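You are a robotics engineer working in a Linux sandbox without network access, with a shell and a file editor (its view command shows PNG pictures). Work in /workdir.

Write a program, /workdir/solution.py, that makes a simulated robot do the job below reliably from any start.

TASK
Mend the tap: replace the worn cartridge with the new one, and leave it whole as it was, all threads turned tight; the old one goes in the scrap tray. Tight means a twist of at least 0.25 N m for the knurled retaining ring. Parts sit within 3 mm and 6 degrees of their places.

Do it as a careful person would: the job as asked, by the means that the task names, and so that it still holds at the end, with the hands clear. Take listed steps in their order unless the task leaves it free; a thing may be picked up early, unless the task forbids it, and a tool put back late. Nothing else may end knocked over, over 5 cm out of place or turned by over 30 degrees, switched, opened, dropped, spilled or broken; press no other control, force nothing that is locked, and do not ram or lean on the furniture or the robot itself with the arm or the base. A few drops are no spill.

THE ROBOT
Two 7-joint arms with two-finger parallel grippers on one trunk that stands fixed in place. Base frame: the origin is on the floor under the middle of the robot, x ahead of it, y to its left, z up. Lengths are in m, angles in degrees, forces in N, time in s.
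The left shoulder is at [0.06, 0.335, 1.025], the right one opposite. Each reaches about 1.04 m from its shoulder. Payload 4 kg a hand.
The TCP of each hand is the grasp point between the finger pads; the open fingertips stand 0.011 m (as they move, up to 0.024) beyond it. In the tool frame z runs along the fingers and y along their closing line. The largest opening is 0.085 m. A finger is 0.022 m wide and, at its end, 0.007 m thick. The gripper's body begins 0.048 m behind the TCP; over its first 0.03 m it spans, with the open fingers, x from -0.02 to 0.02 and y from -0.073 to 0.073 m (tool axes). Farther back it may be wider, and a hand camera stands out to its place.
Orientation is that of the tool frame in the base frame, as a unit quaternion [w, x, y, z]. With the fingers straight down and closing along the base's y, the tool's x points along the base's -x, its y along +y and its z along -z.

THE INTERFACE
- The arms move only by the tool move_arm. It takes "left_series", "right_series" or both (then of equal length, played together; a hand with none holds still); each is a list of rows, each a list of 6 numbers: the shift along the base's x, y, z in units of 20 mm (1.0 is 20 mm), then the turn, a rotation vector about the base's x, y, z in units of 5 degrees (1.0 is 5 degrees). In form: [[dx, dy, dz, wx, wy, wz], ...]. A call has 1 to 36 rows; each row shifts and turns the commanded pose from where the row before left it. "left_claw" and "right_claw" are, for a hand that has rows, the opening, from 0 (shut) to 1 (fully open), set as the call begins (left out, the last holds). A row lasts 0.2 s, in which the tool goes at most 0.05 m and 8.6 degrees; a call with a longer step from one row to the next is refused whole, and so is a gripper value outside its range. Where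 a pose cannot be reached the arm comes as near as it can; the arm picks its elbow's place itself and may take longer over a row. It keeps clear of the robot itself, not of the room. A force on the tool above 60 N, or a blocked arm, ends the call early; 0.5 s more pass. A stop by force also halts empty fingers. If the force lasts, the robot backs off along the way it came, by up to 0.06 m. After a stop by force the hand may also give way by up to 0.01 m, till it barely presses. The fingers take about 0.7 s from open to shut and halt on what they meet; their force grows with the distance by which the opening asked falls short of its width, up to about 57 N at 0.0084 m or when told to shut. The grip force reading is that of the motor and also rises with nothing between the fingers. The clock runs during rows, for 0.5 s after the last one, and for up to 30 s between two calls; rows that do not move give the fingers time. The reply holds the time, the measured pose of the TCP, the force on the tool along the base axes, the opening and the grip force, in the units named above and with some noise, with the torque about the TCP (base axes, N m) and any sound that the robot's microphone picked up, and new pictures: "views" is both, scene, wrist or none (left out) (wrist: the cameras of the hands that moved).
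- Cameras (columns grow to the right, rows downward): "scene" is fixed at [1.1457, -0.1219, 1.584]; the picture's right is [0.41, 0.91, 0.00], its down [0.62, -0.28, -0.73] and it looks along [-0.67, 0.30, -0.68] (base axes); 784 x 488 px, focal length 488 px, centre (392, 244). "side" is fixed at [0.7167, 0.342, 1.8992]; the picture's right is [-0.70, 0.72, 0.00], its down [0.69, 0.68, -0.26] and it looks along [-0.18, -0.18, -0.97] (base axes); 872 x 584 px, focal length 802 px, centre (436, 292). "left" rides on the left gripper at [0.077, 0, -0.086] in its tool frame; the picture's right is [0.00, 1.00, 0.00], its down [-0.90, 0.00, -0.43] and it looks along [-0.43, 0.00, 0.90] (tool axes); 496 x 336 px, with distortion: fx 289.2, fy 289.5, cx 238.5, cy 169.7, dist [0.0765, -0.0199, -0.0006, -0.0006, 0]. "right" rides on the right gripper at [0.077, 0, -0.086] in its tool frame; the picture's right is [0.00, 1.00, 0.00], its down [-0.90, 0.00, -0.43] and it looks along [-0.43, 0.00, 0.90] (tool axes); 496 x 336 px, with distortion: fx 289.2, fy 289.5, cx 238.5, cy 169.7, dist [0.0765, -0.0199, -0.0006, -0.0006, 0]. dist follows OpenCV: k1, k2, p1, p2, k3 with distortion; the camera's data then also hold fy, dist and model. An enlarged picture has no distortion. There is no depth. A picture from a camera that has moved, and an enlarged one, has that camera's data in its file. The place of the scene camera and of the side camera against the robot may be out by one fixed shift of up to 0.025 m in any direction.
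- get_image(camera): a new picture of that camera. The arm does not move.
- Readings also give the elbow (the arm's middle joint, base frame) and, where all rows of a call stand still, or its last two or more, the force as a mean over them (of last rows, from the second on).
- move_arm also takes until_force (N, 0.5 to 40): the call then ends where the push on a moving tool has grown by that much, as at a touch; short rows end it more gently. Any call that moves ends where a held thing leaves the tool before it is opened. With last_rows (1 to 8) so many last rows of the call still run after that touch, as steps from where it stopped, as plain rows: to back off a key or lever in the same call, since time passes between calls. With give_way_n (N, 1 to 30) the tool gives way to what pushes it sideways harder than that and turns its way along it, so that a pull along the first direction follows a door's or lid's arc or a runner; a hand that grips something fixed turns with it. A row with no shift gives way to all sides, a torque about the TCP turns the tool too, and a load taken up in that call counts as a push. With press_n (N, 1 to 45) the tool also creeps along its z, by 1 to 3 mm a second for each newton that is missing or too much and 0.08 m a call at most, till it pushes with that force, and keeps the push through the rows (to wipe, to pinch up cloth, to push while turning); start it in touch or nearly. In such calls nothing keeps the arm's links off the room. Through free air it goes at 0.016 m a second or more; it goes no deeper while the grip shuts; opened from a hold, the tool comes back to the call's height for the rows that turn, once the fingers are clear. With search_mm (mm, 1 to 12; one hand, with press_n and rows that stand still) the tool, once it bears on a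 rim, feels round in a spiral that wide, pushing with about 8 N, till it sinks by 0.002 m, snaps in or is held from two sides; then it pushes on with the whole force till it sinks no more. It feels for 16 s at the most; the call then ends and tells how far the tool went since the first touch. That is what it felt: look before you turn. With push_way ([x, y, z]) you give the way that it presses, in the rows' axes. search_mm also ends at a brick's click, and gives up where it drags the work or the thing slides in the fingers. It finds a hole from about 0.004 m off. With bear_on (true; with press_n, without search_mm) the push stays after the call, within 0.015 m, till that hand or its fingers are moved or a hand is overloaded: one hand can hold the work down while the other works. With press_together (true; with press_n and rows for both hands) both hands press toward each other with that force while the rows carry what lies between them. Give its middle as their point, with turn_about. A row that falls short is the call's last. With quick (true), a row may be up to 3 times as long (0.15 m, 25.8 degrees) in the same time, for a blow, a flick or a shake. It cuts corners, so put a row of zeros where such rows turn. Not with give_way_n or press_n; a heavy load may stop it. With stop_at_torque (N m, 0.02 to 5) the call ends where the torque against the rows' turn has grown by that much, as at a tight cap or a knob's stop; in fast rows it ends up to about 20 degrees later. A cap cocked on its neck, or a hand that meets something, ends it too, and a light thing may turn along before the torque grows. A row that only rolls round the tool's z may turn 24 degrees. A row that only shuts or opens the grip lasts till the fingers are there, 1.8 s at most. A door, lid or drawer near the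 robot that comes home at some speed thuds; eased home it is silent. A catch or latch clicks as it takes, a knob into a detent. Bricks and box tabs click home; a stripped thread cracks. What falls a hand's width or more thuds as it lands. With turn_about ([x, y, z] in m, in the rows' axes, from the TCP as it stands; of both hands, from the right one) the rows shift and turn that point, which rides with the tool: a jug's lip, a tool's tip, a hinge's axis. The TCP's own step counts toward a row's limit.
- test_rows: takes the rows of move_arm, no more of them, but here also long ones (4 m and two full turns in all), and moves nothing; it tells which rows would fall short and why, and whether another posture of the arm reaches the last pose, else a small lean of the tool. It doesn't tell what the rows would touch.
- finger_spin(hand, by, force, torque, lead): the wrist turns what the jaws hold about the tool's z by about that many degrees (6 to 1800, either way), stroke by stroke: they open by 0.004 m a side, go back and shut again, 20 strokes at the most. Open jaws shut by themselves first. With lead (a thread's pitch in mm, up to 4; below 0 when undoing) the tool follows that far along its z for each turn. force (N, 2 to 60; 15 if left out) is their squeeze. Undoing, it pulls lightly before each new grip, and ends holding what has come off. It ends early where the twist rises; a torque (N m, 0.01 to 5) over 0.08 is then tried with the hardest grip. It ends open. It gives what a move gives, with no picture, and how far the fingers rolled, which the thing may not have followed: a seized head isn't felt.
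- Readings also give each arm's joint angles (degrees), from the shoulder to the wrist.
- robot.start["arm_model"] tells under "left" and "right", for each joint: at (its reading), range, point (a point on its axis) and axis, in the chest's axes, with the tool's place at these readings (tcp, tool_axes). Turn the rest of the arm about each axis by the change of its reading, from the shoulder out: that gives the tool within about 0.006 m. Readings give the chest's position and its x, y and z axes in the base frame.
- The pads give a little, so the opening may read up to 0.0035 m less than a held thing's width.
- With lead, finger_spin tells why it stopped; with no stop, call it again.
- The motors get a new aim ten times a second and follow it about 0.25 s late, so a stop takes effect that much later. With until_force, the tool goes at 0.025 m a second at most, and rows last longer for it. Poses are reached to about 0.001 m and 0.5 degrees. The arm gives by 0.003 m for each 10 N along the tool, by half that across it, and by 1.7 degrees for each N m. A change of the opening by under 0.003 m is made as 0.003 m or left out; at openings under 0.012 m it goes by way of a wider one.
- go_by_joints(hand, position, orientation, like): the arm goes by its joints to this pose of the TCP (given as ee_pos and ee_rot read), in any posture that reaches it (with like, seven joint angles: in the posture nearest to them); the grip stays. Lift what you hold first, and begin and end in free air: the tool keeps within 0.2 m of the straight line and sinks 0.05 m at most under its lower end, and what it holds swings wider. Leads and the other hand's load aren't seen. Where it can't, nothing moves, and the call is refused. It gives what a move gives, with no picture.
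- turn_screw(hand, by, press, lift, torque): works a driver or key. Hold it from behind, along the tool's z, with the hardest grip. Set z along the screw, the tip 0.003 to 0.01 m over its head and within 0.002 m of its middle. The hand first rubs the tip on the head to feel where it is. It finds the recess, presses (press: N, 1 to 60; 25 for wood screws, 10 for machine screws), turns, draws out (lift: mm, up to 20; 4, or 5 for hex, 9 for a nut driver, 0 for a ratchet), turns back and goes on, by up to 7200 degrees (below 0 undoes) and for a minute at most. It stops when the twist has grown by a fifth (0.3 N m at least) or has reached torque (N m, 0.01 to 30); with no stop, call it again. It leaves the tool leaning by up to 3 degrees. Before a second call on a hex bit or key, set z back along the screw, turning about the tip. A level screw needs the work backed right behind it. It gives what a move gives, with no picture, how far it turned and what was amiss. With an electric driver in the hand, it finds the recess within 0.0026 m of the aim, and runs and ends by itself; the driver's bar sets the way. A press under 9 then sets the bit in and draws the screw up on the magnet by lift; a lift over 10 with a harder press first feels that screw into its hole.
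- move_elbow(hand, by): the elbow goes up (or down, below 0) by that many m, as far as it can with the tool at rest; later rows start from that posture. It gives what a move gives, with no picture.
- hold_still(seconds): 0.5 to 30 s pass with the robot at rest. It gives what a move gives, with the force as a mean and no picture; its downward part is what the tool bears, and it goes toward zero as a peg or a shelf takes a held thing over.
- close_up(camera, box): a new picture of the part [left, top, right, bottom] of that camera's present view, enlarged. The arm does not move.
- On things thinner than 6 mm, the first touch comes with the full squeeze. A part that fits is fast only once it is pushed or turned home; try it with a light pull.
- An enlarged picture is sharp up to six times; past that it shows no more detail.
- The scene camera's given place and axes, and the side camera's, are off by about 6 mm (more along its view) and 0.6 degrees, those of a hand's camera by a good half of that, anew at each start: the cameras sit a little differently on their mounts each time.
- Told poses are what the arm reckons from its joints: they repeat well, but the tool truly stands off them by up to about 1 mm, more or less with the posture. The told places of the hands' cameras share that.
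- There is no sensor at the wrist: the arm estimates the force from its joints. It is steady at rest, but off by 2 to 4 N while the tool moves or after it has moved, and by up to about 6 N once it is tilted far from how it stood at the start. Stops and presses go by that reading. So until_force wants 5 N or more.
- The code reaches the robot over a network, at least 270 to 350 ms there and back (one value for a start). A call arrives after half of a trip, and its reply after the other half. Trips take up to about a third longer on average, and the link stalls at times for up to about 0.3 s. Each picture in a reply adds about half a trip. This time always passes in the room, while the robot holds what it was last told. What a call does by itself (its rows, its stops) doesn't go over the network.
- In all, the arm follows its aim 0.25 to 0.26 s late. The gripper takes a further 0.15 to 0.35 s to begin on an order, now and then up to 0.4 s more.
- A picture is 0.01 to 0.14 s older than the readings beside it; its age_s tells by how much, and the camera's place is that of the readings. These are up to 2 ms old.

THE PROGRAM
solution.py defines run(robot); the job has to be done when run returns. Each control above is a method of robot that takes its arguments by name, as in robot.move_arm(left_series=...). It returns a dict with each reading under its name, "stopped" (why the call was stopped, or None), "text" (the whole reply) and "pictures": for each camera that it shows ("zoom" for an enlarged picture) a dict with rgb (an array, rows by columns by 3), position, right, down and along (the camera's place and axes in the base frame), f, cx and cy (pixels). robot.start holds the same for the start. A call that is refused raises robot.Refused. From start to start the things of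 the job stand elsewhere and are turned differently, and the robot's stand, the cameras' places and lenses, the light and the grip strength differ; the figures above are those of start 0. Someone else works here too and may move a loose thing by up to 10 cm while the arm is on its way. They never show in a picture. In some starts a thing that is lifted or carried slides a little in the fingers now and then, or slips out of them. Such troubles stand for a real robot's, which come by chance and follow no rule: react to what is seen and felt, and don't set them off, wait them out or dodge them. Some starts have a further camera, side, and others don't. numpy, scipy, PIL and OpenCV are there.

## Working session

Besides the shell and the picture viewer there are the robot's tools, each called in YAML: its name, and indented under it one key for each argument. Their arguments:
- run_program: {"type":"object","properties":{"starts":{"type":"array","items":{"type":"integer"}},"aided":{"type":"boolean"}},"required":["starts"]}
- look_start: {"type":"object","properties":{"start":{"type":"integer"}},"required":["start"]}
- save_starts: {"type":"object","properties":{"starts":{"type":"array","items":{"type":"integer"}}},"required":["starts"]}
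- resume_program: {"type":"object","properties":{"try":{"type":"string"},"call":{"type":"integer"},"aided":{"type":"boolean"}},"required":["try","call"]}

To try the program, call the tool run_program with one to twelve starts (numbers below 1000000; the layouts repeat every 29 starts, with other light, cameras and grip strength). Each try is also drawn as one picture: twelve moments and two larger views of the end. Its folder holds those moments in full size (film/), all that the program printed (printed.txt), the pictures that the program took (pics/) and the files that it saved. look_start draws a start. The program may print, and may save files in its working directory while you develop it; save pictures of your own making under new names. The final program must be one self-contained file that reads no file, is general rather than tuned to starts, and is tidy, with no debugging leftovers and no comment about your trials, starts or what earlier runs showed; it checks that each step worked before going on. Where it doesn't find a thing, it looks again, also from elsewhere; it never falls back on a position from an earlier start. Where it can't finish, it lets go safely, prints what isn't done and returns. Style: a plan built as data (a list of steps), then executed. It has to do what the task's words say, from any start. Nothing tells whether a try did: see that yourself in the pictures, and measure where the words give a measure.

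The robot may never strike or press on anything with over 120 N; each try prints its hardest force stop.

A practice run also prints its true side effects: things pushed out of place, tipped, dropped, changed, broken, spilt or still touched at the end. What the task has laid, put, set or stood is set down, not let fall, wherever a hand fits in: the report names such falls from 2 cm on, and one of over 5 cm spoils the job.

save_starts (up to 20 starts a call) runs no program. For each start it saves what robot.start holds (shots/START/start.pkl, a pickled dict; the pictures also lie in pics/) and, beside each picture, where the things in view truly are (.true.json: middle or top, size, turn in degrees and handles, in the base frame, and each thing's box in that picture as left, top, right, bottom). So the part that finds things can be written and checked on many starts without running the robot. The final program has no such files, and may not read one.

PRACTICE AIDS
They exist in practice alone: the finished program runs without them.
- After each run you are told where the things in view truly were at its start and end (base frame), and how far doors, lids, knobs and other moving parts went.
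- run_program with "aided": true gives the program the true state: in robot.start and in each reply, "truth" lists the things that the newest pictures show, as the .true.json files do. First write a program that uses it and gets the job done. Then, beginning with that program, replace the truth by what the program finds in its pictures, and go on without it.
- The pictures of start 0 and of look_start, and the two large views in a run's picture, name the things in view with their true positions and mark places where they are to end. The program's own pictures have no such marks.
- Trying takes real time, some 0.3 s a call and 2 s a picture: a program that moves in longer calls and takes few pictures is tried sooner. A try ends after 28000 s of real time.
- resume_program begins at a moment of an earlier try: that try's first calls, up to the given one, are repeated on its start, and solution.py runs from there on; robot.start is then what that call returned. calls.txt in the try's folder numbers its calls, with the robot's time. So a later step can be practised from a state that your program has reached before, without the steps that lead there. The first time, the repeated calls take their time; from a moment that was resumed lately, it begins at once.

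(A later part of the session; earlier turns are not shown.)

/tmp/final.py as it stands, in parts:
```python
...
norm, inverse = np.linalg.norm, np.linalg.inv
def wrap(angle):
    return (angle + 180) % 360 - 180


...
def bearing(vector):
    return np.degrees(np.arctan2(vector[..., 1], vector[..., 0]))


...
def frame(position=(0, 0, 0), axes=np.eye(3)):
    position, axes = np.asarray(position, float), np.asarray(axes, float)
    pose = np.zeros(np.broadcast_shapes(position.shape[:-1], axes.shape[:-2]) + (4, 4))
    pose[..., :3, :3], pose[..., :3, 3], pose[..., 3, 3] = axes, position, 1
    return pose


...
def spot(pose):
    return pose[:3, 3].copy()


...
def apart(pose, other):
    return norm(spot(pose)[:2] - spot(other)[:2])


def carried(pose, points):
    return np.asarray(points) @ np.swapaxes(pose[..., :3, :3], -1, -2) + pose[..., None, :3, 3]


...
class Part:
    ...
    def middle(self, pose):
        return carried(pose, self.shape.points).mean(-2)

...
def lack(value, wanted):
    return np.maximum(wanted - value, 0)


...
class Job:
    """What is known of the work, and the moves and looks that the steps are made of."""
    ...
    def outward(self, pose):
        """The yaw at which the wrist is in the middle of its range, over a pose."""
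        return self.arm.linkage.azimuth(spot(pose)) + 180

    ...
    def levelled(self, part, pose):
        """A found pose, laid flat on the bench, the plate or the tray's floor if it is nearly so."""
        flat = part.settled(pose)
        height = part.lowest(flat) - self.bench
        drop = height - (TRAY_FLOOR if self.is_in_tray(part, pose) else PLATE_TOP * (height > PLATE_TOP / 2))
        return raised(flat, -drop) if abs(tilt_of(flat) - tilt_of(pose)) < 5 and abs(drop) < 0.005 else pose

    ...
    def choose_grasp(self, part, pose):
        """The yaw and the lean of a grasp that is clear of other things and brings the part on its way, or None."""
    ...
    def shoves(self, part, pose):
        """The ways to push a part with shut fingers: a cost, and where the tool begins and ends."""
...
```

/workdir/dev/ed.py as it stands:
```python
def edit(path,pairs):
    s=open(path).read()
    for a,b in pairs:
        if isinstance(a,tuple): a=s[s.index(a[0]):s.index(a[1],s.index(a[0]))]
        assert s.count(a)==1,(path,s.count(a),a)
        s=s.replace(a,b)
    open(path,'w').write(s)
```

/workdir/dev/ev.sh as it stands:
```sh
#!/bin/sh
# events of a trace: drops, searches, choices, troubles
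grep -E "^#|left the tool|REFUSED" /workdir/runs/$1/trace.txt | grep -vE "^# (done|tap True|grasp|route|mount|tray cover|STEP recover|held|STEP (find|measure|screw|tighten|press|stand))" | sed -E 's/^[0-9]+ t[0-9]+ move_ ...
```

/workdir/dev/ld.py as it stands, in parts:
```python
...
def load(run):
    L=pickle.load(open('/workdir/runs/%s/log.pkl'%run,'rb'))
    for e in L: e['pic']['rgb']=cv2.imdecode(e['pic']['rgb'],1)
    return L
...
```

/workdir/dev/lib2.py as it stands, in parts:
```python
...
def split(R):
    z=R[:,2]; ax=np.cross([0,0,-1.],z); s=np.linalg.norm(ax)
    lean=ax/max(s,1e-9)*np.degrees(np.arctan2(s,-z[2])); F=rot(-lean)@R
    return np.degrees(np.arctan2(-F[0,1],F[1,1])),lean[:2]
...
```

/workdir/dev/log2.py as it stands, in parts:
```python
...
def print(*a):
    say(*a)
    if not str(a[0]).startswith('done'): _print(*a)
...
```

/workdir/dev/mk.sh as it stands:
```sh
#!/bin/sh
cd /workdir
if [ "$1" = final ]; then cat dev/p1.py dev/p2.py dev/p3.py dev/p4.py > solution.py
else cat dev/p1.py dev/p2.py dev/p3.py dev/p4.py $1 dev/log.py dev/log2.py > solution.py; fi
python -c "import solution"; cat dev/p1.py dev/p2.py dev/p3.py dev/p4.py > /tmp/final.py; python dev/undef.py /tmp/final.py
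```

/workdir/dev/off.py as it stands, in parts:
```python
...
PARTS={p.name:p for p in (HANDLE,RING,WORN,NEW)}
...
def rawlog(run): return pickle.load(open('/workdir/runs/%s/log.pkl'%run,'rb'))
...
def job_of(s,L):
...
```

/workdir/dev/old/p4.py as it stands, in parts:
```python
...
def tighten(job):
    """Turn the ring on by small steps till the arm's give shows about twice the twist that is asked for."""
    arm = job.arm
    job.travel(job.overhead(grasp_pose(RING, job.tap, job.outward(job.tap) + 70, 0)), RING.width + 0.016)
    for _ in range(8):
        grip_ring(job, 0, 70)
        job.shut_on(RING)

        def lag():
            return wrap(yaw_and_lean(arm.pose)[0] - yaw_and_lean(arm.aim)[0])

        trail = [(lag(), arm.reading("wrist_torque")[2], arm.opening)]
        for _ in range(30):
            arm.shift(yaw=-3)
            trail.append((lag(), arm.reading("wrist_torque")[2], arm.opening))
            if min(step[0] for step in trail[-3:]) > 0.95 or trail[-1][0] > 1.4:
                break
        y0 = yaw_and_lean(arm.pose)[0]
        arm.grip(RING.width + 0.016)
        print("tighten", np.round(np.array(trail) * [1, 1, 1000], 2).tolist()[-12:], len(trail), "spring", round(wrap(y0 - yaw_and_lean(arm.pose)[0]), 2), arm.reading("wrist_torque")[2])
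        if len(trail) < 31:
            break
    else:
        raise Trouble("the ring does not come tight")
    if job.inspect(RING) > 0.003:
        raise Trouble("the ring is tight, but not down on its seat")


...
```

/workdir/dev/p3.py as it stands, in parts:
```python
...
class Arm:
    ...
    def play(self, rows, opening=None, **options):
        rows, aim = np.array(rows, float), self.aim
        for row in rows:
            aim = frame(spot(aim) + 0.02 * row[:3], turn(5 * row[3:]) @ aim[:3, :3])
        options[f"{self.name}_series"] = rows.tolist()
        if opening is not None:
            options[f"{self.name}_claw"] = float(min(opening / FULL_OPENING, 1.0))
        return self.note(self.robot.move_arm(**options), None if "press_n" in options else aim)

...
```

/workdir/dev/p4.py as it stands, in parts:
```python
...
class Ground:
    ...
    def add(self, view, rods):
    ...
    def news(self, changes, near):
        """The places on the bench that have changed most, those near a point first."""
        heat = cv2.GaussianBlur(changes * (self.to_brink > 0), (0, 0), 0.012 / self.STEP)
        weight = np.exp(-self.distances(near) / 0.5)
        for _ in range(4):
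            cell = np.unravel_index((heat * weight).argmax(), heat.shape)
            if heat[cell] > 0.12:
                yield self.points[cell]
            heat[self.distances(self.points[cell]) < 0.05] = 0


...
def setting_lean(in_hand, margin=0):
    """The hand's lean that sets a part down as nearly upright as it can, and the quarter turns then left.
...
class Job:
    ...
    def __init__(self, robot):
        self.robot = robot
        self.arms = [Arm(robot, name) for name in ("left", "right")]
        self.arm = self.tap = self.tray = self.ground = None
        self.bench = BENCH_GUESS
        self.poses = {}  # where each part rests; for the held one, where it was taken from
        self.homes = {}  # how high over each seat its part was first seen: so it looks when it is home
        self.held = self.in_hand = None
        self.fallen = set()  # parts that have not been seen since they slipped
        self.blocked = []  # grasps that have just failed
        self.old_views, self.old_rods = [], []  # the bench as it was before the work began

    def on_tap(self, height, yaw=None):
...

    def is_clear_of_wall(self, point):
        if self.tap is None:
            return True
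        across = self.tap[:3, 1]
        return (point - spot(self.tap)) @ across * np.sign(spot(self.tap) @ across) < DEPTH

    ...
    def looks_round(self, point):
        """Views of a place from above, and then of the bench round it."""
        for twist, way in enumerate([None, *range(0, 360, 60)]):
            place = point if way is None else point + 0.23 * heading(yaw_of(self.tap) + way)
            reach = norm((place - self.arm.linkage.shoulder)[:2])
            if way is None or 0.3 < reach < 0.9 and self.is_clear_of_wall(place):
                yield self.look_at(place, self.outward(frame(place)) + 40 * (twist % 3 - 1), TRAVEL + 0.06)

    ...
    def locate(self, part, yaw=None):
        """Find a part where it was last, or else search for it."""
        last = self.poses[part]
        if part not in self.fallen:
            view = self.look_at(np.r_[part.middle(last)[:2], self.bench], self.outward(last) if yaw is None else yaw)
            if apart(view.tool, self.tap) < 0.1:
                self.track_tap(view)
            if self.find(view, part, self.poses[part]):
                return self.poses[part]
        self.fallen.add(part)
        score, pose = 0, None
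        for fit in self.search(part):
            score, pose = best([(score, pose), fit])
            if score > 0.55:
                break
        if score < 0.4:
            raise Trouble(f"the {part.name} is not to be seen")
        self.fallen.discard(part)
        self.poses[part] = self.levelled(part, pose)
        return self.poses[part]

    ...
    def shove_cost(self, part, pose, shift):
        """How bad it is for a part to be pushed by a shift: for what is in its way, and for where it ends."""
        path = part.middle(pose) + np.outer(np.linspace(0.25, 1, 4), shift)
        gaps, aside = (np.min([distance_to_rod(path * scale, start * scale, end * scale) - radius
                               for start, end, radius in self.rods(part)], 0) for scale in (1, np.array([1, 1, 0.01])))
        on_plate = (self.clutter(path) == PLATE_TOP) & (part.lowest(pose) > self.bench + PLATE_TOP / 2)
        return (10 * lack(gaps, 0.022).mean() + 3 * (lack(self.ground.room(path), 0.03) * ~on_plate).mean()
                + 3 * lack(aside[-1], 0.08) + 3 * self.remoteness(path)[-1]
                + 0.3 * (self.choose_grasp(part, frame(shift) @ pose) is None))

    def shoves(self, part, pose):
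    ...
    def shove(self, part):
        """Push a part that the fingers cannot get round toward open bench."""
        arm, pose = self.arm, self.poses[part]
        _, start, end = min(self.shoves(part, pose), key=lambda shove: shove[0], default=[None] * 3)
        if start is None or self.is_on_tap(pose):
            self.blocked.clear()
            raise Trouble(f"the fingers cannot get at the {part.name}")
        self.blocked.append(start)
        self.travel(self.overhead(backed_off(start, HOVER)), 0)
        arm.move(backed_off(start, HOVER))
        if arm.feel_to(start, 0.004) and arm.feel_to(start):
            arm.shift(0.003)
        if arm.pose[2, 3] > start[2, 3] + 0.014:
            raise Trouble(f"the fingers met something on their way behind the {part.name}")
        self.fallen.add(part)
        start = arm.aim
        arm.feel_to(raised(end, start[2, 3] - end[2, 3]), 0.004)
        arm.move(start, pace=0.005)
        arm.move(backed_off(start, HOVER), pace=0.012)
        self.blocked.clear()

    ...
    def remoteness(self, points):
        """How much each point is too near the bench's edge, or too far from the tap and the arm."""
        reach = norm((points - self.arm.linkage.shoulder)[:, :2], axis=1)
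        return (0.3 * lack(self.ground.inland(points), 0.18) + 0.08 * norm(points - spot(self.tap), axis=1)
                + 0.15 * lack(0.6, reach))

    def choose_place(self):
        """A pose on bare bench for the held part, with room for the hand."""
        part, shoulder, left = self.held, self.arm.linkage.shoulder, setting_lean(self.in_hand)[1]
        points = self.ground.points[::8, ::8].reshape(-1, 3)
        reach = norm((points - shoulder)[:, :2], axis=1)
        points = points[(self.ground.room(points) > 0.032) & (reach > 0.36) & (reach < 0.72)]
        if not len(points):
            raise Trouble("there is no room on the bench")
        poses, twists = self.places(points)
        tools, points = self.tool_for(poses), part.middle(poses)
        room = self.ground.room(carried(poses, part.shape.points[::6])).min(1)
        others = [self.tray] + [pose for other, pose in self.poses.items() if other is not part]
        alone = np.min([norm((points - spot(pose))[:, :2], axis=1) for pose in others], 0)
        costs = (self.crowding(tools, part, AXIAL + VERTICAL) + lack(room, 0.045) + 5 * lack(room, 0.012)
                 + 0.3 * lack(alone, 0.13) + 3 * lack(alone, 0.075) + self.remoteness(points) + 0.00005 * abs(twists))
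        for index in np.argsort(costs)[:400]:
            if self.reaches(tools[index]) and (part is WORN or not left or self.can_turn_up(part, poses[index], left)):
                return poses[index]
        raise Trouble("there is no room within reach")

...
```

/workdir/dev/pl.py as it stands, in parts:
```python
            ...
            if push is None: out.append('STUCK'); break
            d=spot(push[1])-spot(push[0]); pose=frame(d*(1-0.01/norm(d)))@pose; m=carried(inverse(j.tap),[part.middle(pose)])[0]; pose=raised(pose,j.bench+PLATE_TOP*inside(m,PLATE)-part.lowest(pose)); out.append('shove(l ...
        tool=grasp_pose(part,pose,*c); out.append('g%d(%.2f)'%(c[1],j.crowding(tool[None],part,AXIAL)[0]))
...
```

```bash
cd /workdir; sh dev/ev.sh 041_start91 130 | sed -n '/STEP set_on new/,$p' | grep -vE "^(STEP|make_out new at|SHOVED)" | head -24; ls runs/041_start105/my_changes* ; python - <<'E'
import cv2, numpy as np, glob
a=cv2.imread(sorted(glob.glob('runs/041_start105/film/*.png'))[-1]); b=cv2.imread(sorted(glob.glob('runs/041_start101/film/*.png'))[-1])
fs=sorted(glob.glob('runs/041_start105/my_changes*'),key=lambda f:int(f.split('_')[-1][:-4]))
c=cv2.imread(fs[-6]); g=cv2.imread(sorted(glob.glob('runs/041_start105/my_ground*'),key=lambda f:int(f.split('_')[-1][:-4]))[-1])
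cv2.imwrite('/tmp/v/m.png',np.hstack([cv2.resize(a,(672,421)),c,g]))
E
```

```text
find new [0.85] tilt 0.0 err [-1.2, 1.0, -0.2] true tilt 0 
choice new [-0.289, 0.079, 0.032] twist 60 lean 0 crowd 0.030
pin  new [0.82] tilt 0.0 err [-1.8, 1.0, -0.2] true tilt 0 
DROP at [0.604, -0.051, 1.057]
put the new in: dropped on purpose
choice new [-0.125, -0.195, 0.017] NONE
choice new [-0.148, -0.198, 0.017] NONE
choice new [-0.15, -0.225, 0.018] NONE
choice new [-0.159, -0.252, 0.018] NONE
put the new in: the new cannot be pushed clear
choice new [-0.162, -0.279, 0.018] NONE
choice new [-0.163, -0.299, 0.018] NONE
choice new [-0.163, -0.299, 0.018] NONE
choice new [-0.163, -0.299, 0.018] NONE
put the new in: the new cannot be pushed clear
choice new [-0.163, -0.299, 0.018] NONE
choice new [-0.163, -0.299, 0.018] NONE
choice new [-0.163, -0.299, 0.018] NONE
choice new [-0.163, -0.299, 0.018] NONE
put the new in: the new cannot be pushed clear
choice new [-0.163, -0.299, 0.018] NONE
choice new [-0.163, -0.299, 0.018] NONE
put the new in: the fingers met something on their way behind the new
find new [0.84] tilt 90.0 err [-0.3, 0.5, 0.1] true tilt 90 
runs/041_start105/my_changes_105.png
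runs/041_start105/my_changes_142.png
runs/041_start105/my_changes_165.png
runs/041_start105/my_changes_203.png
runs/041_start105/my_changes_238.png
runs/041_start105/my_changes_273.png
runs/041_start105/my_changes_308.png
runs/041_start105/my_changes_343.png
runs/041_start105/my_changes_378.png
runs/041_start105/my_changes_48.png
```

View /tmp/v/m.png

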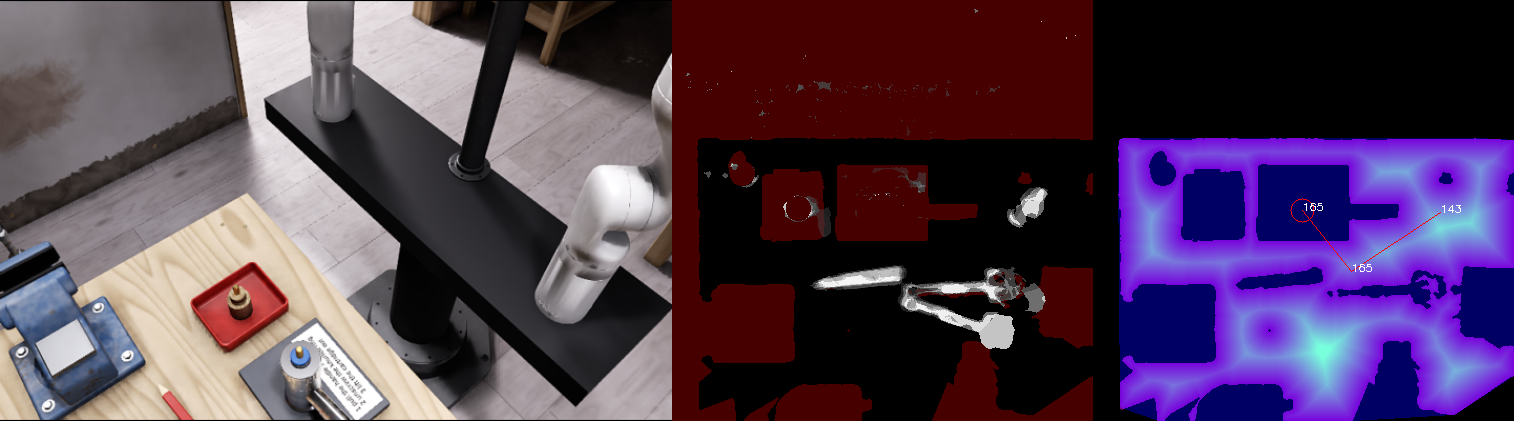

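```bash
cd /workdir; sh dev/ev.sh 041_start105 120 | grep -iE "ring|DROP" | cut -c1-120 | head -30; echo; for r in 041_start89 041_start90 041_start103 034_start64; do echo $r; sh dev/ev.sh $r 120 | grep -E "^(make_out(_on_tap)? ring.*0\.[5-9][0-9] |DROP|place ring|STEP (put_aside|set_on) ring)" | sed -E 's/err \[[^]]*\]//; s/inland.*//; s/\[\(.*//' | cut -c1-70 | tr '\n' ';'; echo; done
```

```text
STEP put_aside ring after call 55
find ring [0.64] tilt 0.0 err [0.5, -0.8, 1.4] true tilt 0 over seat 1.7
pin  ring [0.67] tilt 0.0 err [0.6, -0.4, 1.1] true tilt 0 over seat 1.4
place ring tilt 0 inland 0.238 reach 0.58 room 0.058 crowd 0.000
DROP at [0.61, 0.25, 1.036]
unscrew the ring: dropped on purpose
STEP put_aside ring after call 107
make_out_on_tap ring at  0.34 21s tilt 8.0 err [-142.7, -33.8, 99.6] true tilt 169 [(0.34, 8), (0.33, 53), (0.29, 34)]
make_out ring at [0.035, -0.139] 0.66 30s tilt 168.6 err [0.0, -0.6, -1.6] true tilt 169 [(0.66, 168), (0.56, 10)]
choice ring [0.036, -0.139, 0.015] twist 80 lean 42 crowd 0.029
pin  ring [0.69] tilt 168.6 err [0.0, -0.7, -1.4] true tilt 169 
place ring tilt 95 inland 0.090 reach 0.48 room 0.076 crowd 0.001
find ring [0.51] tilt 90.0 err [-0.4, -0.2, -0.6] true tilt 90 
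find ring [0.54] tilt 90.0 err [-0.6, -0.1, -0.6] true tilt 90 
choice ring [0.328, 0.051, 0.026] twist -29 lean 42 crowd 0.003
pin  ring [0.76] tilt 90.0 err [-1.7, -0.3, -0.4] true tilt 90 
place ring tilt 16 inland 0.094 reach 0.48 room 0.092 crowd 0.000
find ring [0.74] tilt 0.0 err [-0.3, -0.5, -0.2] true tilt 0 
DROP at [0.544, 0.22, 1.057]
put the worn in the scrap tray: dropped on purpose
DROP at [0.598, 0.143, 1.057]
put the new in: dropped on purpose
STEP set_on ring after call 374
find ring [0.73] tilt 0.0 err [-0.5, -0.9, -0.2] true tilt 0 
choice ring [0.316, 0.053, 0.009] twist -20 lean 0 crowd 0.000
pin  ring [0.8] tilt 0.0 err [-0.4, -0.8, -0.2] true tilt 0 
DROP at [0.638, 0.457, 1.038]
set the ring on: dropped on purpose
STEP set_on ring after call 390
make_out ring at [0.158, -0.057] 0.74 34s tilt 178.8 err [-0.5, -0.2, -1.0] true tilt 180 [(0.74, 178), (0.49, 8), (0.33

041_start89
DROP at [0.58, -0.121, 1.043];STEP put_aside ring after call 202;place ring tilt 0 ;DROP at [0.745, -0.253, 0.932];STEP put_aside ring after call 256;make_out ring at [0.023, -0.252] 0.76 34s tilt 0.0  true tilt 0 ;place ring tilt 0 ;place ring tilt 0 ;STEP set_on ring after call 369;DROP at [0.62, -0.124, 1.039];STEP set_on ring after call 385;make_out ring at [0.087, -0.079] 0.77 39s tilt 0.8  true tilt 0 ;DROP at [0.477, -0.222, 0.962];
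041_start90
STEP put_aside ring after call 57;place ring tilt 0 ;DROP at [0.612, 0.052, 1.038];STEP put_aside ring after call 107;make_out_on_tap ring at  0.66 21s tilt 0.3  true tilt 0 ;place ring tilt 0 ;DROP at [0.598, -0.021, 1.056];DROP at [0.568, -0.055, 1.042];STEP set_on ring after call 398;DROP at [0.609, 0.053, 1.038];STEP set_on ring after call 415;make_out ring at [-0.038, -0.142] 0.65 40s tilt 90.1  true tilt 90 ;place ring tilt 20 ;
041_start103
STEP put_aside ring after call 57;place ring tilt 0 ;DROP at [0.611, 0.123, 1.037];STEP put_aside ring after call 107;make_out_on_tap ring at  0.63 20s tilt 0.5  true tilt 0 ;place ring tilt 0 ;DROP at [0.486, -0.022, 1.02];DROP at [0.625, 0.019, 1.055];STEP set_on ring after call 349;DROP at [0.743, 0.346, 1.014];STEP set_on ring after call 364;make_out ring at [0.255, 0.065] 0.78 33s tilt 1.3  true tilt 0 ;DROP at [0.596, 0.022, 1.017];
034_start64
DROP at [0.657, 0.478, 1.023];STEP put_aside ring after call 262;place ring tilt 0 ;DROP at [0.669, 0.297, 1.036];STEP put_aside ring after call 314;make_out ring at [0.019, -0.097] 0.77 34s tilt 0.5  true tilt 0 ;place ring tilt 0 ;place ring [-0.163, -0.093, 0.009] tilt 0 ;place ring tilt 0 ;DROP at [0.637, 0.205, 1.055];DROP at [0.655, 0.199, 1.056];STEP set_on ring after call 621;DROP at [0.662, 0.348, 1.03];STEP set_on ring after call 637;make_out ring at [0.103, -0.097] 0.76 36s tilt 1.1  true tilt 0 ;DROP at [0.671, 0.315, 1.038];
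```

```bash
cd /workdir; sed -n '/STEP set_on ring after call 390/,/STEP screw_down/p' runs/041_start105/trace.txt | grep -E "^# (choice|place|find|held|set the)|claw=0\.[0-9]+ .* g0|claw=0.0|force=7" | sed -E 's/move_arm //; s/series=\[[^]]*\]//; s/ Tz[-0-9.]+//; s/ j3.*//' | cut -c1-140 | tail -36
```

```text
# choice ring [0.156, -0.054, 0.011] twist -100 lean 50 crowd 0.070
424 t905  claw=0.841 -> [0.6048, 0.4293, 1.0656] y80.8 l48.2 F[-0.3, 0.4, -2.4] w0.0710 g0
425 t906  claw=0.841 -> [0.6049, 0.431, 1.0646] y80.7 l48.6 F[-0.9, 0.3, -2.4] w0.0710 g0
430 t915 force=7  -> [0.5997, 0.3858, 0.8743] y87.2 l50.0 F[0.4, 0.8, -3.1] w0.0710 g0
431 t917  claw=0.0 -> [0.5999, 0.3862, 0.8743] y87.3 l50.3 F[-0.7, 0.6, 0.8] w0.0496 g46
# place ring [0.316, 0.069, 0.026] tilt 98 inland 0.078 reach 0.46 room 0.076 crowd 0.000
# place ring [0.156, -0.091, 0.026] tilt 98 inland 0.238 reach 0.58 room 0.058 crowd 0.034
441 t939 force=7  -> [0.6362, 0.3867, 0.9077] y-85.9 l31.9 F[0.5, 0.1, -1.8] w0.0493 g46
442 t943 force=7  -> [0.6358, 0.3871, 0.8877] y-85.9 l31.9 F[-0.4, 1.4, -1.8] w0.0493 g46
443 t944  claw=0.841 -> [0.6358, 0.3871, 0.8877] y-85.9 l31.9 F[-0.4, 1.3, -1.9] w0.0717 g0
# find ring [0.45] None 
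# choice ring [0.16, -0.096, 0.025] twist -92 lean -26 crowd 0.043
483 t1040  claw=0.841 -> [0.6438, 0.3432, 1.0641] y93.6 l26.0 F[0.4, -0.2, 1.1] w0.0710 g0
488 t1047 force=7  -> [0.6429, 0.3682, 0.8863] y93.7 l25.9 F[1.3, -0.7, 1.1] w0.0710 g0
489 t1049  claw=0.0 -> [0.6428, 0.3684, 0.8861] y93.8 l25.9 F[1.4, -0.6, 1.2] w0.0509 g47
# place ring [-0.003, -0.219, 0.015] tilt 16 inland 0.202 reach 0.71 room 0.066 crowd 0.042
496 t1064 force=7  -> [0.7596, 0.22, 0.8967] y140.4 l47.8 F[1.8, 0.8, -3.6] w0.0509 g47
497 t1068 force=7  -> [0.76, 0.2202, 0.8797] y140.4 l47.9 F[1.1, 0.7, -2.0] w0.0509 g46
498 t1069  claw=0.841 -> [0.7599, 0.2203, 0.8794] y140.4 l47.9 F[1.0, 0.4, -2.4] w0.0717 g0
# find ring [0.85] [0.7631, 0.2173, 0.8499] tilt 0.0 err [-0.9, -0.7, -0.3] true tilt 0 
# choice ring [-0.002, -0.218, 0.009] twist 0 lean 6 crowd 0.000
505 t1080  claw=0.841 -> [0.7556, 0.2186, 1.0661] y170.5 l14.3 F[0.5, 0.0, -1.4] w0.0710 g0
510 t1088 force=7  -> [0.7606, 0.2173, 0.8733] y170.6 l6.1 F[0.2, -0.3, 0.4] w0.0710 g0
511 t1090  claw=0.0 -> [0.7607, 0.2173, 0.873] y170.5 l6.2 F[0.6, -0.3, 0.1] w0.0509 g46
# held ring q 0.81 [0.5463, 0.2186, 1.0104] tilt 1.5 err [0.2, -0.3, 1.2] true tilt 0 vs expected [1.6, 0.9, -2.0]
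520 t1108 force=7  -> [0.5428, 0.2203, 0.9792] y166.1 l5.5 F[1.8, 0.1, 0.7] w0.0509 g46
521 t1109  claw=0.841 -> [0.5427, 0.2203, 0.9792] y166.1 l5.5 F[1.2, 0.1, 0.4] w0.0720 g0
# find ring [0.62] [0.5456, 0.2191, 0.9582] tilt 0.0 err [0.6, -0.9, 2.0] true tilt 0 over seat 6.3
```

```bash
cd /workdir; printf 'def run(robot):\n    pass\n' > solution.py
```

```text
(no output)
```

resume_program:
  try: "041_start105"
  call: 374
  aided: true

```text
start 105: the program ran to its end; ended at 793 s after 0 calls; force stops 0; side effects: none; picture: runs/042_start105/film.png
truly, at the start (base frame, m): new cartridge middle [0.471, -0.06, 0.885], turned -63.0 degrees; knurled retaining ring middle [0.545, 0.22, 0.962], turned -90.0 degrees; mixer handle middle [0.545, 0.241, 0.991], turned -90.0 degrees; mixer tap scrap top [0.54, 0.049, 0.854], turned 1.0 degrees; mixer tap middle [0.53, 0.271, 0.912], turned -90.0 degrees; spotlight with spliced lead middle [0.701, 0.369, 0.88], turned -86.0 degrees; water hammer damper middle [0.49, 0.655, 0.896], turned -90.0 degrees; scrap tray middle [0.54, 0.049, 0.864], turned 1.0 degrees; damper holder middle [0.49, 0.655, 0.858], turned -90.0 degrees; flat pencil middle [0.681, 0.171, 0.853], turned -82.0 degrees
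truly, at the end (base frame, m): new cartridge middle [0.546, 0.219, 0.963], turned -119.0 degrees; knurled retaining ring middle [0.493, 0.537, 0.86], turned 70.0 degrees; mixer handle middle [0.58, 0.468, 0.867], turned 146.0 degrees; worn cartridge middle [0.541, 0.052, 0.89], turned -109.0 degrees; mixer tap scrap top [0.54, 0.049, 0.854], turned 1.0 degrees; mixer tap middle [0.53, 0.271, 0.912], turned -90.0 degrees; flat pencil middle [0.689, 0.167, 0.853], turned -84.0 degrees; scrap tray middle [0.54, 0.049, 0.864], turned 1.0 degrees; 13 amp plug fuse middle [0.78, 0.16, 0.853], turned -70.0 degrees; spotlight with spliced lead middle [0.705, 0.37, 0.88], turned -84.0 degrees; handles drawer middle [0.65, 0.263, 0.723], slid to 0.0 (shut 0.0, open 0.359); vice jaw middle [0.77, -0.121, 0.931], slid to 0.03 (shut 0.0, open 0.06); appliance tester switch middle [0.936, 0.14, 0.902], turned to -0.0 degrees (shut 0.0, open 24.0); appliance test button middle [0.94, 0.085, 0.905], slid to -0.0 (shut 0.0, open 0.004)
truly, parts that move: handles drawer slides from 0 (shut) to 359 (open) mm: 0 at the start, 0 to 0 on the way, 0 at the end; vice jaw slides from 0 (shut) to 60 (open) mm: 30 at the start, 30 to 30 on the way, 30 at the end; vice handle turns from 0 (shut) to 3600 (open) degrees: 1800 at the start, 1800 to 1800 on the way, 1800 at the end; abrasives drawer slides from 0 (shut) to 359 (open) mm: 0 at the start, 0 to 0 on the way, 0 at the end; boxes drawer slides from 0 (shut) to 359 (open) mm: 0 at the start, 0 to 0 on the way, 0 at the end; appliance tester switch turns from 0 (shut) to 24 (open) degrees: -0 at the start, -0 to -0 on the way, -0 at the end; appliance test button slides from 0 (shut) to 4 (open) mm: -0 at the start, -0 to -0 on the way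, -0 at the end
```

resume_program:
  try: "041_start105"
  call: 392
  aided: true

```text
start 105: the program ran to its end; ended at 826 s after 0 calls; force stops 0; side effects: spot lead was pushed out of place; picture: runs/043_start105/film.png
truly, at the start (base frame, m): new cartridge middle [0.471, -0.06, 0.885], turned -63.0 degrees; knurled retaining ring middle [0.545, 0.22, 0.962], turned -90.0 degrees; mixer handle middle [0.545, 0.241, 0.991], turned -90.0 degrees; mixer tap scrap top [0.54, 0.049, 0.854], turned 1.0 degrees; mixer tap middle [0.53, 0.271, 0.912], turned -90.0 degrees; spotlight with spliced lead middle [0.701, 0.369, 0.88], turned -86.0 degrees; water hammer damper middle [0.49, 0.655, 0.896], turned -90.0 degrees; scrap tray middle [0.54, 0.049, 0.864], turned 1.0 degrees; damper holder middle [0.49, 0.655, 0.858], turned -90.0 degrees; flat pencil middle [0.681, 0.171, 0.853], turned -82.0 degrees
truly, at the end (base frame, m): new cartridge middle [0.546, 0.219, 0.963], turned -119.0 degrees; knurled retaining ring middle [0.6, 0.376, 0.86], turned -139.0 degrees; mixer handle middle [0.553, 0.475, 0.867], turned 100.0 degrees; worn cartridge middle [0.541, 0.052, 0.89], turned -109.0 degrees; mixer tap scrap top [0.54, 0.049, 0.854], turned 1.0 degrees; mixer tap middle [0.53, 0.271, 0.912], turned -90.0 degrees; flat pencil middle [0.689, 0.167, 0.853], turned -84.0 degrees; scrap tray middle [0.54, 0.049, 0.864], turned 1.0 degrees; 13 amp plug fuse middle [0.78, 0.16, 0.853], turned -70.0 degrees; spotlight with spliced lead middle [0.771, 0.362, 0.868], turned -99.0 degrees; handles drawer middle [0.65, 0.263, 0.723], slid to 0.0 (shut 0.0, open 0.359); appliance tester switch middle [0.936, 0.14, 0.902], turned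 to -0.0 degrees (shut 0.0, open 24.0)
truly, parts that move: handles drawer slides from 0 (shut) to 359 (open) mm: 0 at the start, 0 to 0 on the way, 0 at the end; vice jaw slides from 0 (shut) to 60 (open) mm: 30 at the start, 30 to 30 on the way, 30 at the end; appliance tester switch turns from 0 (shut) to 24 (open) degrees: -0 at the start, -0 to -0 on the way, -0 at the end; appliance test button slides from 0 (shut) to 4 (open) mm: -0 at the start, -0 to -0 on the way, -0 at the end; abrasives drawer slides from 0 (shut) to 359 (open) mm: 0 at the start, 0 to 0 on the way, 0 at the end
```

```bash
cd /workdir; grep -E -B3 -A2 "^# DROP" runs/041_start105/trace.txt | grep -vE "^(--|# (set|put|unscrew|STEP|route|place))" | sed -E 's/move_arm //; s/ Tz[-0-9.]+//; s/ j3 -?[0-9]+//; s/ F\[[^]]*\]//' | grep -B1 DROP | grep -v "^--" | cut -c1-200; echo;  grep -hE -B1 "^# DROP" runs/041_start89/trace.txt runs/041_start103/trace.txt | sed -E 's/move_arm //; s/ Tz[-0-9.]+//; s/ j3 -?[0-9]+//; s/ F\[[^]]*\]//' | grep -vE "^(--|#)" | cut -c1-170
```

```text
105 t250 series=[39.6, 18.3, -0.0, 0.0, 0.0, 0.0] claw=0.747 -> [0.6102, 0.2503, 1.0364] y-93.2 l0.4 w0.0637 g0 
# DROP at [0.61, 0.25, 1.036]
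213 t469 series=[0.0, 0.0, 0.8, 0.0, 0.0, 0.0] claw=0.447 -> [0.5441, 0.2197, 1.0571] y166.3 l0.2 w0.0384 g0 
# DROP at [0.544, 0.22, 1.057]
264 t559 series=[-25.6, 37.0, -0.0, 0.0, 0.0, 0.0] claw=0.447 -> [0.5977, 0.1431, 1.0569] y-172.5 l0.3 w0.0384 g0 ['heard: thud']
# DROP at [0.598, 0.143, 1.057]
388 t816 series=[14.3, -7.7, 10.3, 0.0, 0.0, 0.0] claw=0.747 -> [0.6381, 0.4571, 1.0379] y-175.2 l0.1 w0.0637 g0 
# DROP at [0.638, 0.457, 1.038]
583 t1292 series=[22.7, -34.1, 4.2, 0.0, 0.0, 0.0] claw=0.626 -> [0.6663, 0.317, 1.0415] y-69.6 l0.2 w0.0538 g0 
# DROP at [0.666, 0.317, 1.042]

46 t109 series=[34.9, -28.4, 0.0, 0.0, 0.0, 0.0] claw=0.626 -> [0.5805, -0.1206, 1.0429] y-146.0 l0.3 w0.0530 g0 ['heard: thud']
253 t566 series=[25.3, -19.2, -16.5, 0.0, 0.0, 0.0] claw=0.747 -> [0.7448, -0.2529, 0.9324] y-108.6 l0.3 w0.0632 g0 
383 t819 series=[-8.0, -8.6, 2.2, 0.0, 0.0, 0.0] claw=0.747 -> [0.62, -0.1241, 1.0387] y164.2 l12.2 w0.0632 g0 ['heard: thud']
497 t1122 series=[0.0, 0.0, 22.7, 0.0, 0.0, 0.0] claw=0.626 -> [0.4767, -0.2216, 0.9624] y-151.2 l0.3 w0.0526 g0 
105 t252 series=[0.0, 0.0, 2.6, 0.0, 0.0, 0.0] claw=0.747 -> [0.6113, 0.1227, 1.0371] y-100.7 l0.2 w0.0640 g0 
169 t384 series=[-36.6, -23.3, -12.0, 0.0, 0.0, 0.0] claw=0.447 -> [0.4864, -0.0215, 1.0196] y151.9 l0.0 w0.0379 g0 ['heard: thud']
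246 t538 series=[7.1, 2.4, 6.3, 0.0, 0.0, 0.0] claw=0.447 -> [0.6246, 0.0193, 1.0546] y145.9 l0.2 w0.0379 g0 ['heard: thud']
362 t774 series=[0.0, 0.0, 45.0, 0.0, 0.0, 0.0] claw=0.747 -> [0.743, 0.3457, 1.0135] y140.4 l6.0 w0.0636 g0 ['heard: thud']
489 t1089 series=[39.4, -9.1, 19.8, 0.0, 0.0, 0.0] claw=0.626 -> [0.5955, 0.0216, 1.017] y142.8 l0.3 w0.0528 g0 ['heard: thud']
```

resume_program:
  try: "041_start105"
  call: 569
  aided: true

```text
start 105: the program ran to its end; ended at 1265 s after 0 calls; force stops 0; side effects: spot lead was pushed out of place; picture: runs/044_start105/film.png
truly, at the start (base frame, m): new cartridge middle [0.471, -0.06, 0.885], turned -63.0 degrees; knurled retaining ring middle [0.545, 0.22, 0.962], turned -90.0 degrees; mixer handle middle [0.545, 0.241, 0.991], turned -90.0 degrees; mixer tap scrap top [0.54, 0.049, 0.854], turned 1.0 degrees; mixer tap middle [0.53, 0.271, 0.912], turned -90.0 degrees; spotlight with spliced lead middle [0.701, 0.369, 0.88], turned -86.0 degrees; water hammer damper middle [0.49, 0.655, 0.896], turned -90.0 degrees; scrap tray middle [0.54, 0.049, 0.864], turned 1.0 degrees; damper holder middle [0.49, 0.655, 0.858], turned -90.0 degrees; flat pencil middle [0.681, 0.171, 0.853], turned -82.0 degrees
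truly, at the end (base frame, m): new cartridge middle [0.546, 0.219, 0.963], turned -120.0 degrees; knurled retaining ring middle [0.545, 0.22, 0.962], turned -32.0 degrees; mixer handle middle [0.553, 0.475, 0.867], turned 100.0 degrees; worn cartridge middle [0.541, 0.052, 0.89], turned -109.0 degrees; mixer tap scrap top [0.54, 0.049, 0.854], turned 1.0 degrees; mixer tap middle [0.53, 0.271, 0.912], turned -90.0 degrees; flat pencil middle [0.689, 0.167, 0.853], turned -84.0 degrees; scrap tray middle [0.54, 0.049, 0.864], turned 1.0 degrees; 13 amp plug fuse middle [0.78, 0.16, 0.853], turned -70.0 degrees; handles drawer middle [0.65, 0.263, 0.723], slid to 0.0 (shut 0.0, open 0.359); spotlight with spliced lead middle [0.771, 0.362, 0.868], turned -99.0 degrees; vice jaw middle [0.77, -0.121, 0.931], slid to 0.03 (shut 0.0, open 0.06); appliance tester switch middle [0.936, 0.14, 0.902], turned to -0.0 degrees (shut 0.0, open 24.0); appliance test button middle [0.94, 0.085, 0.905], slid to -0.0 (shut 0.0, open 0.004)
truly, parts that move: handles drawer slides from 0 (shut) to 359 (open) mm: 0 at the start, 0 to 0 on the way, 0 at the end; appliance tester switch turns from 0 (shut) to 24 (open) degrees: -0 at the start, -0 to -0 on the way, -0 at the end; vice jaw slides from 0 (shut) to 60 (open) mm: 30 at the start, 30 to 30 on the way, 30 at the end; appliance test button slides from 0 (shut) to 4 (open) mm: -0 at the start, -0 to -0 on the way, -0 at the end; vice handle turns from 0 (shut) to 3600 (open) degrees: 1800 at the start, 1800 to 1800 on the way, 1800 at the end; abrasives drawer slides from 0 (shut) to 359 (open) mm: 0 at the start, 0 to 0 on the way, 0 at the end
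```

resume_program:
  try: "041_start105"
  call: 590
  aided: true

```text
start 105: the program ran to its end; ended at 1310 s after 0 calls; force stops 0; side effects: spot lead was pushed out of place; mixer tap lever was dropped, not set down; mixer tap ring was dropped, not set down; picture: runs/045_start105/film.png
truly, at the start (base frame, m): new cartridge middle [0.471, -0.06, 0.885], turned -63.0 degrees; knurled retaining ring middle [0.545, 0.22, 0.962], turned -90.0 degrees; mixer handle middle [0.545, 0.241, 0.991], turned -90.0 degrees; mixer tap scrap top [0.54, 0.049, 0.854], turned 1.0 degrees; mixer tap middle [0.53, 0.271, 0.912], turned -90.0 degrees; spotlight with spliced lead middle [0.701, 0.369, 0.88], turned -86.0 degrees; water hammer damper middle [0.49, 0.655, 0.896], turned -90.0 degrees; scrap tray middle [0.54, 0.049, 0.864], turned 1.0 degrees; damper holder middle [0.49, 0.655, 0.858], turned -90.0 degrees; flat pencil middle [0.681, 0.171, 0.853], turned -82.0 degrees
truly, at the end (base frame, m): new cartridge middle [0.546, 0.219, 0.963], turned -120.0 degrees; knurled retaining ring middle [0.545, 0.22, 0.962], turned -32.0 degrees; mixer handle middle [0.533, 0.522, 0.867], turned -43.0 degrees; worn cartridge middle [0.541, 0.052, 0.89], turned -109.0 degrees; mixer tap scrap top [0.54, 0.049, 0.854], turned 1.0 degrees; mixer tap middle [0.53, 0.271, 0.912], turned -90.0 degrees; flat pencil middle [0.689, 0.167, 0.853], turned -84.0 degrees; scrap tray middle [0.54, 0.049, 0.864], turned 1.0 degrees; 13 amp plug fuse middle [0.78, 0.16, 0.853], turned -70.0 degrees; spotlight with spliced lead middle [0.771, 0.362, 0.868], turned -99.0 degrees; handles drawer middle [0.65, 0.263, 0.723], slid to 0.0 (shut 0.0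, open 0.359); vice jaw middle [0.77, -0.121, 0.931], slid to 0.03 (shut 0.0, open 0.06); appliance tester switch middle [0.936, 0.14, 0.902], turned to -0.0 degrees (shut 0.0, open 24.0)
truly, parts that move: handles drawer slides from 0 (shut) to 359 (open) mm: 0 at the start, 0 to 0 on the way, 0 at the end; vice jaw slides from 0 (shut) to 60 (open) mm: 30 at the start, 30 to 30 on the way, 30 at the end; appliance tester switch turns from 0 (shut) to 24 (open) degrees: -0 at the start, -0 to -0 on the way, -0 at the end; appliance test button slides from 0 (shut) to 4 (open) mm: -0 at the start, -0 to -0 on the way, -0 at the end; abrasives drawer slides from 0 (shut) to 359 (open) mm: 0 at the start, 0 to 0 on the way, 0 at the end
```

```bash
cd /workdir; cat > /tmp/d2.py <<'E'
import sys; sys.path[:0]=['/workdir/dev']
from off import *
run=sys.argv[1]; S=pickle.load(open(f'/workdir/runs/{run}/searches.pkl','rb')); L=rawlog(run)[:1]
s=next(s for s in S if s['result'][0]>0.55 and s['step']==sys.argv[2]); part=PARTS[s['part']]
sc=Job.shove_cost
for W in (0,2,4):
    Job.shove_cost=lambda j,part,pose,shift:sc(j,part,pose,shift)+W*lack(0.6,norm((part.middle(pose)+shift-j.arm.linkage.shoulder)[:2]))
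    j=job_of(s,L); j.fallen=set(); pose=j.levelled(part,s['result'][1]); out=[]
    for k in range(6):
        j.poses[part]=pose; m=part.middle(pose); out.append('%s r%.2f'%(np.round(carried(inverse(j.tap),[m])[0,:2]*100).astype(int),norm((m-j.arm.linkage.shoulder)[:2])))
        c=j.choose_grasp(part,pose)
        if c is not None: out.append('GRASP'); break
        sh=sorted(j.shoves(part,pose),key=lambda s:s[0])
        if not sh: break
        if k==0 and W==0: print(j.arm.name,[(round(c,2),int(wrap(bearing(spot(b)-spot(a))-j.outward(pose))),int(1000*apart(a,b))) for c,a,b in sh[:60:2]])
        d=spot(sh[0][2])-spot(sh[0][1]); pose=frame(d*(1-0.01/norm(d)))@pose
    print(W,out)
E
python /tmp/d2.py 041_start91 "set_on new cartridge" 2>&1 | sed 's/np.float64//g' & python /tmp/d2.py 041_start101 "set_on handle" 2>&1 | sed 's/np.float64//g' > /tmp/o2.txt; wait; cat /tmp/o2.txt
```

```text
left [((0.48), 80, 40), ((0.52), -99, 59), ((0.52), 80, 59), ((0.53), -119, 40), ((0.56), -139, 40), ((0.57), -139, 60), ((0.57), -159, 40), ((0.6), 100, 80), ((0.61), -159, 80), ((0.62), -179, 39), ((0.64), 160, 40), ((0.67), 160, 60), ((0.7), 80, 100), ((0.7), -179, 100), ((0.73), 160, 100)]
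0 ['[-12 -19] r0.79', '[-15 -19] r0.78', '[-15 -22] r0.81', '[-16 -25] r0.84', '[-17 -28] r0.87', '[-19 -30] r0.89']
2 ['[-12 -19] r0.79', '[-15 -19] r0.78', '[-22 -13] r0.72', '[-28  -7] r0.66', 'GRASP']
4 ['[-12 -19] r0.79', '[-16 -16] r0.75', '[-22 -10] r0.69', '[-20  -8] r0.67', 'GRASP']
right [((0.56), -120, 40), ((0.57), -100, 40), ((0.58), -160, 39), ((0.59), -140, 60), ((0.61), 179, 40), ((0.62), -100, 79), ((0.64), -160, 80), ((0.64), 179, 60), ((0.65), 159, 40), ((0.66), -80, 79), ((0.67), -60, 59), ((0.67), -60, 39), ((0.7), -80, 99), ((0.71), 79, 100), ((0.72), 139, 40), ((0.74), 159, 79), ((0.76), 119, 59), ((0.81), 99, 100), ((0.83), 119, 80)]
0 ['[ 18 -23] r0.83', '[ 21 -21] r0.84', '[ 24 -22] r0.87', '[ 27 -22] r0.90', '[ 30 -21] r0.92', '[ 35 -20] r0.96']
2 ['[ 18 -23] r0.83', '[ 20 -21] r0.83', '[ 20 -16] r0.81', '[17 -9] r0.76', '[ 9 -5] r0.67', 'GRASP']
4 ['[ 18 -23] r0.83', '[ 18 -16] r0.79', '[ 11 -10] r0.71', 'GRASP']
```

```bash
cd /workdir/dev; python - <<'E'
from ed import edit
edit('p4.py',[
('''        for _ in range(4):
            cell = np.unravel_index''','''        for _ in range(8):
            cell = np.unravel_index'''),
('''                + 3 * lack(aside[-1], 0.08) + 3 * self.remoteness(path)[-1]
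''','''                + 3 * lack(aside[-1], 0.08) + 3 * self.remoteness(path)[-1] + 4 * lack(0.68, self.reach_to(path[-1]))
'''),
('''    def is_clear_of_wall(self, point):
''','''    def reach_to(self, points):
        return norm((points - self.arm.linkage.shoulder)[..., :2], axis=-1)

    def is_clear_of_wall(self, point):
'''),
('''            reach = norm((place - self.arm.linkage.shoulder)[:2])
            if way is None or 0.3 < reach < 0.9 and''','''            if way is None or 0.3 < self.reach_to(place) < 0.9 and'''),
('''        reach = norm((points - self.arm.linkage.shoulder)[:, :2], axis=1)
        return (0.3''','''        return (0.3'''),
('''+ 0.15 * lack(0.6, reach))''','''+ 0.15 * lack(0.6, self.reach_to(points)))'''),
('''        part, shoulder, left = self.held, self.arm.linkage.shoulder, setting_lean(self.in_hand)[1]
''','''        part, left = self.held, setting_lean(self.in_hand)[1]
'''),
('''        reach = norm((points - shoulder)[:, :2], axis=1)
''','''        reach = self.reach_to(points)
'''),
])
E
cd ..; sh dev/mk.sh | tail -2; sed -i 's/for W in (0,2,4)/for W in (0,)/; /if k==0 and W==0/d' /tmp/d2.py; python /tmp/d2.py 041_start91 "set_on new cartridge" & python /tmp/d2.py 041_start101 "set_on handle"; wait
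export RUNS="032_start45 032_start38" PARTS="new"; timeout 480 python dev/pl.py 21 40 x > /tmp/pl1.txt 2>&1; paste -d'\n' /tmp/pl0.txt /tmp/pl1.txt | sed -E 's/shove\([^)]*\)//g; s/ [0-9]+s$//' | uniq -u | cut -c1-130
```

```text
unused methods []
long lines []
0 ['[-12 -19] r0.79', '[-16 -16] r0.75', '[-22 -10] r0.69', '[-20  -8] r0.67', 'GRASP']
0 ['[ 18 -23] r0.83', '[ 18 -16] r0.79', '[ 11 -10] r0.71', 'GRASP']
45 new  90 [ 0.08 -0.01] >[ 8 -4] >[ 9 -2] >[12 -4] >[14 -6] >[21 -6] >[26 -7] >[23 -9] LONG
45 new  90 [ 0.08 -0.01] >[ 8 -4] >[ 9 -2] >[12 -4] >[14 -2] >[11 -3] >[14 -4] >[16 -2] LONG
45 new  90 [0.06 0.  ] >[ 9 -6] >[12 -6] >[15 -7] >[20 -7] >[25 -7] g18(0.06)
45 new  90 [0.06 0.  ] >[ 8 -4] >[ 8 -1] >[ 8 -4] >[ 8 -1] >[ 8 -4] >[ 8 -1] >[ 8 -4] LONG
38 new  90 [ 0.13 -0.06] >[16 -5] >[16 -2] >[ 19 -11] g10(0.00)
38 new  90 [ 0.13 -0.06] >[10 -5] >[13 -5] >[10 -4] >[13 -4] >[16 -3] >[18 -8] g6(0.11)
38 new  90 [ 0.17 -0.04] >[14 -5] >[11 -5] >[14 -5] >[11 -5] >[14 -5] >[11 -5] >[14 -5] LONG
38 new  90 [ 0.17 -0.04] >[14 -5] >[11 -5] >[14 -4] >[17 -3] >[15 -5] >[12 -5] >[15 -4] LONG
```

```bash
cd /workdir/dev; python - <<'E'
from ed import edit
edit('p4.py',[
('''                + 0.3 * (self.choose_grasp(part, frame(shift) @ pose) is None))
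''','''                + sum(0.2 * (norm(path[-1] - place) < 0.04) for place in self.pushed_from)
                + 0.3 * (self.choose_grasp(part, frame(shift) @ pose) is None))
'''),
('''        self.blocked = []  # grasps that have just failed
''','''        self.blocked = []  # grasps that have just failed
        self.pushed_from = []  # places at which the fingers could not get round the part in work
'''),
('''        self.fallen.add(part)
        start = arm.aim
''','''        self.fallen.add(part)
        self.pushed_from.append(part.middle(pose))
        start = arm.aim
'''),
('''        self.blocked.clear()
        pad = frame(''','''        self.blocked, self.pushed_from = [], []
        pad = frame('''),
])
edit('pl.py',[("            d=spot(push[1])-spot(push[0]); pose=","            j.pushed_from.append(part.middle(pose)); d=spot(push[1])-spot(push[0]); pose=")])
E
cd ..; sh dev/mk.sh | tail -2; export RUNS="032_start45 032_start38" PARTS="new"; timeout 560 python dev/pl.py 21 40 x > /tmp/pl2.txt 2>&1; paste -d'\n' /tmp/pl1.txt /tmp/pl2.txt | sed -E 's/shove\([^)]*\)//g; s/ [0-9]+s$//' | uniq -u | cut -c1-130
```

```text
unused methods []
long lines []
45 new  90 [ 0.08 -0.03] >[ 9 -5] >[ 4 -5] >[ 7 -3] >[ 4 -5] >[ 7 -3] >[ 4 -5] >[ 7 -3] LONG
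45 new  90 [ 0.08 -0.03] >[ 9 -5] >[ 4 -5] >[ 6 -3] >[ 3 -4] >[ 4 -1] >[ 1 -2] STUCK
45 new  90 [ 0.08 -0.01] >[ 8 -4] >[ 9 -2] >[12 -4] >[14 -2] >[11 -3] >[14 -4] >[16 -2] LONG
45 new  90 [ 0.08 -0.01] >[ 8 -4] >[ 9 -2] >[12 -4] >[14 -2] >[17 -3] >[19 -5] >[21 -4] LONG
45 new  90 [0.06 0.  ] >[ 8 -4] >[ 8 -1] >[ 8 -4] >[ 8 -1] >[ 8 -4] >[ 8 -1] >[ 8 -4] LONG
45 new  90 [0.06 0.  ] >[ 8 -4] >[11 -2] >[14 -4] >[16 -4] STUCK
38 new  90 [ 0.13 -0.06] >[10 -5] >[13 -5] >[10 -4] >[13 -4] >[16 -3] >[18 -8] g6(0.11)
38 new  90 [ 0.13 -0.06] >[10 -5] >[ 7 -5] >[-2 -6] >[ 0 -9] g2(0.06)
38 new  90 [0.08 0.  ] >[ 8 -3] >[ 9 -6] >[12 -5] >[15 -5] >[14 -2] >[23  0] g54(0.18)
38 new  90 [0.08 0.  ] >[ 8 -3] >[ 9 -6] >[12 -5] >[15 -5] >[15 -2] >[24  0] g54(0.11)
38 new  90 [ 0.17 -0.04] >[14 -5] >[11 -5] >[14 -4] >[17 -3] >[15 -5] >[12 -5] >[15 -4] LONG
38 new  90 [ 0.17 -0.04] >[14 -5] >[11 -5] >[ 9 -3] >[ 7 -6] >[ 4 -4] >[ 6 -2] >[ 3 -3] LONG
```

```bash
cd /workdir/dev; python - <<'E'
from ed import edit
edit('p4.py',[
('''                + sum(0.2 * (norm(path[-1] - place) < 0.04) for place in self.pushed_from)
''',''),
('''        self.pushed_from = []  # places at which the fingers could not get round the part in work
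''',''),
('''        self.pushed_from.append(part.middle(pose))
''',''),
('''        self.blocked, self.pushed_from = [], []
''','''        self.blocked.clear()
'''),
])
edit('pl.py',[("j.pushed_from.append(part.middle(pose)); ","")])
E
cd ..; diff dev/old/p4_e.py dev/p4.py | grep -c "^[<>]"; sh dev/mk.sh final | tail -3; for f in 2 3 4; do cp dev/p$f.py dev/old/p${f}_f.py; done; cp solution.py dev/old/final_046.py; wc -l solution.py; grep -nE "truth|pickle|open\(|imwrite|print\(" solution.py
```

```text
17
unused globals ['run']
unused methods []
long lines []
1818 solution.py
1749:    print(f"the ring holds a twist of {np.mean(twists):.2f} N m")
1807:                print(f"done: {name}")
1810:                print(f"{name}: {trouble}")
1817:            print("not done: " + "; ".join(step[0] for step in PLAN[index:]))
```

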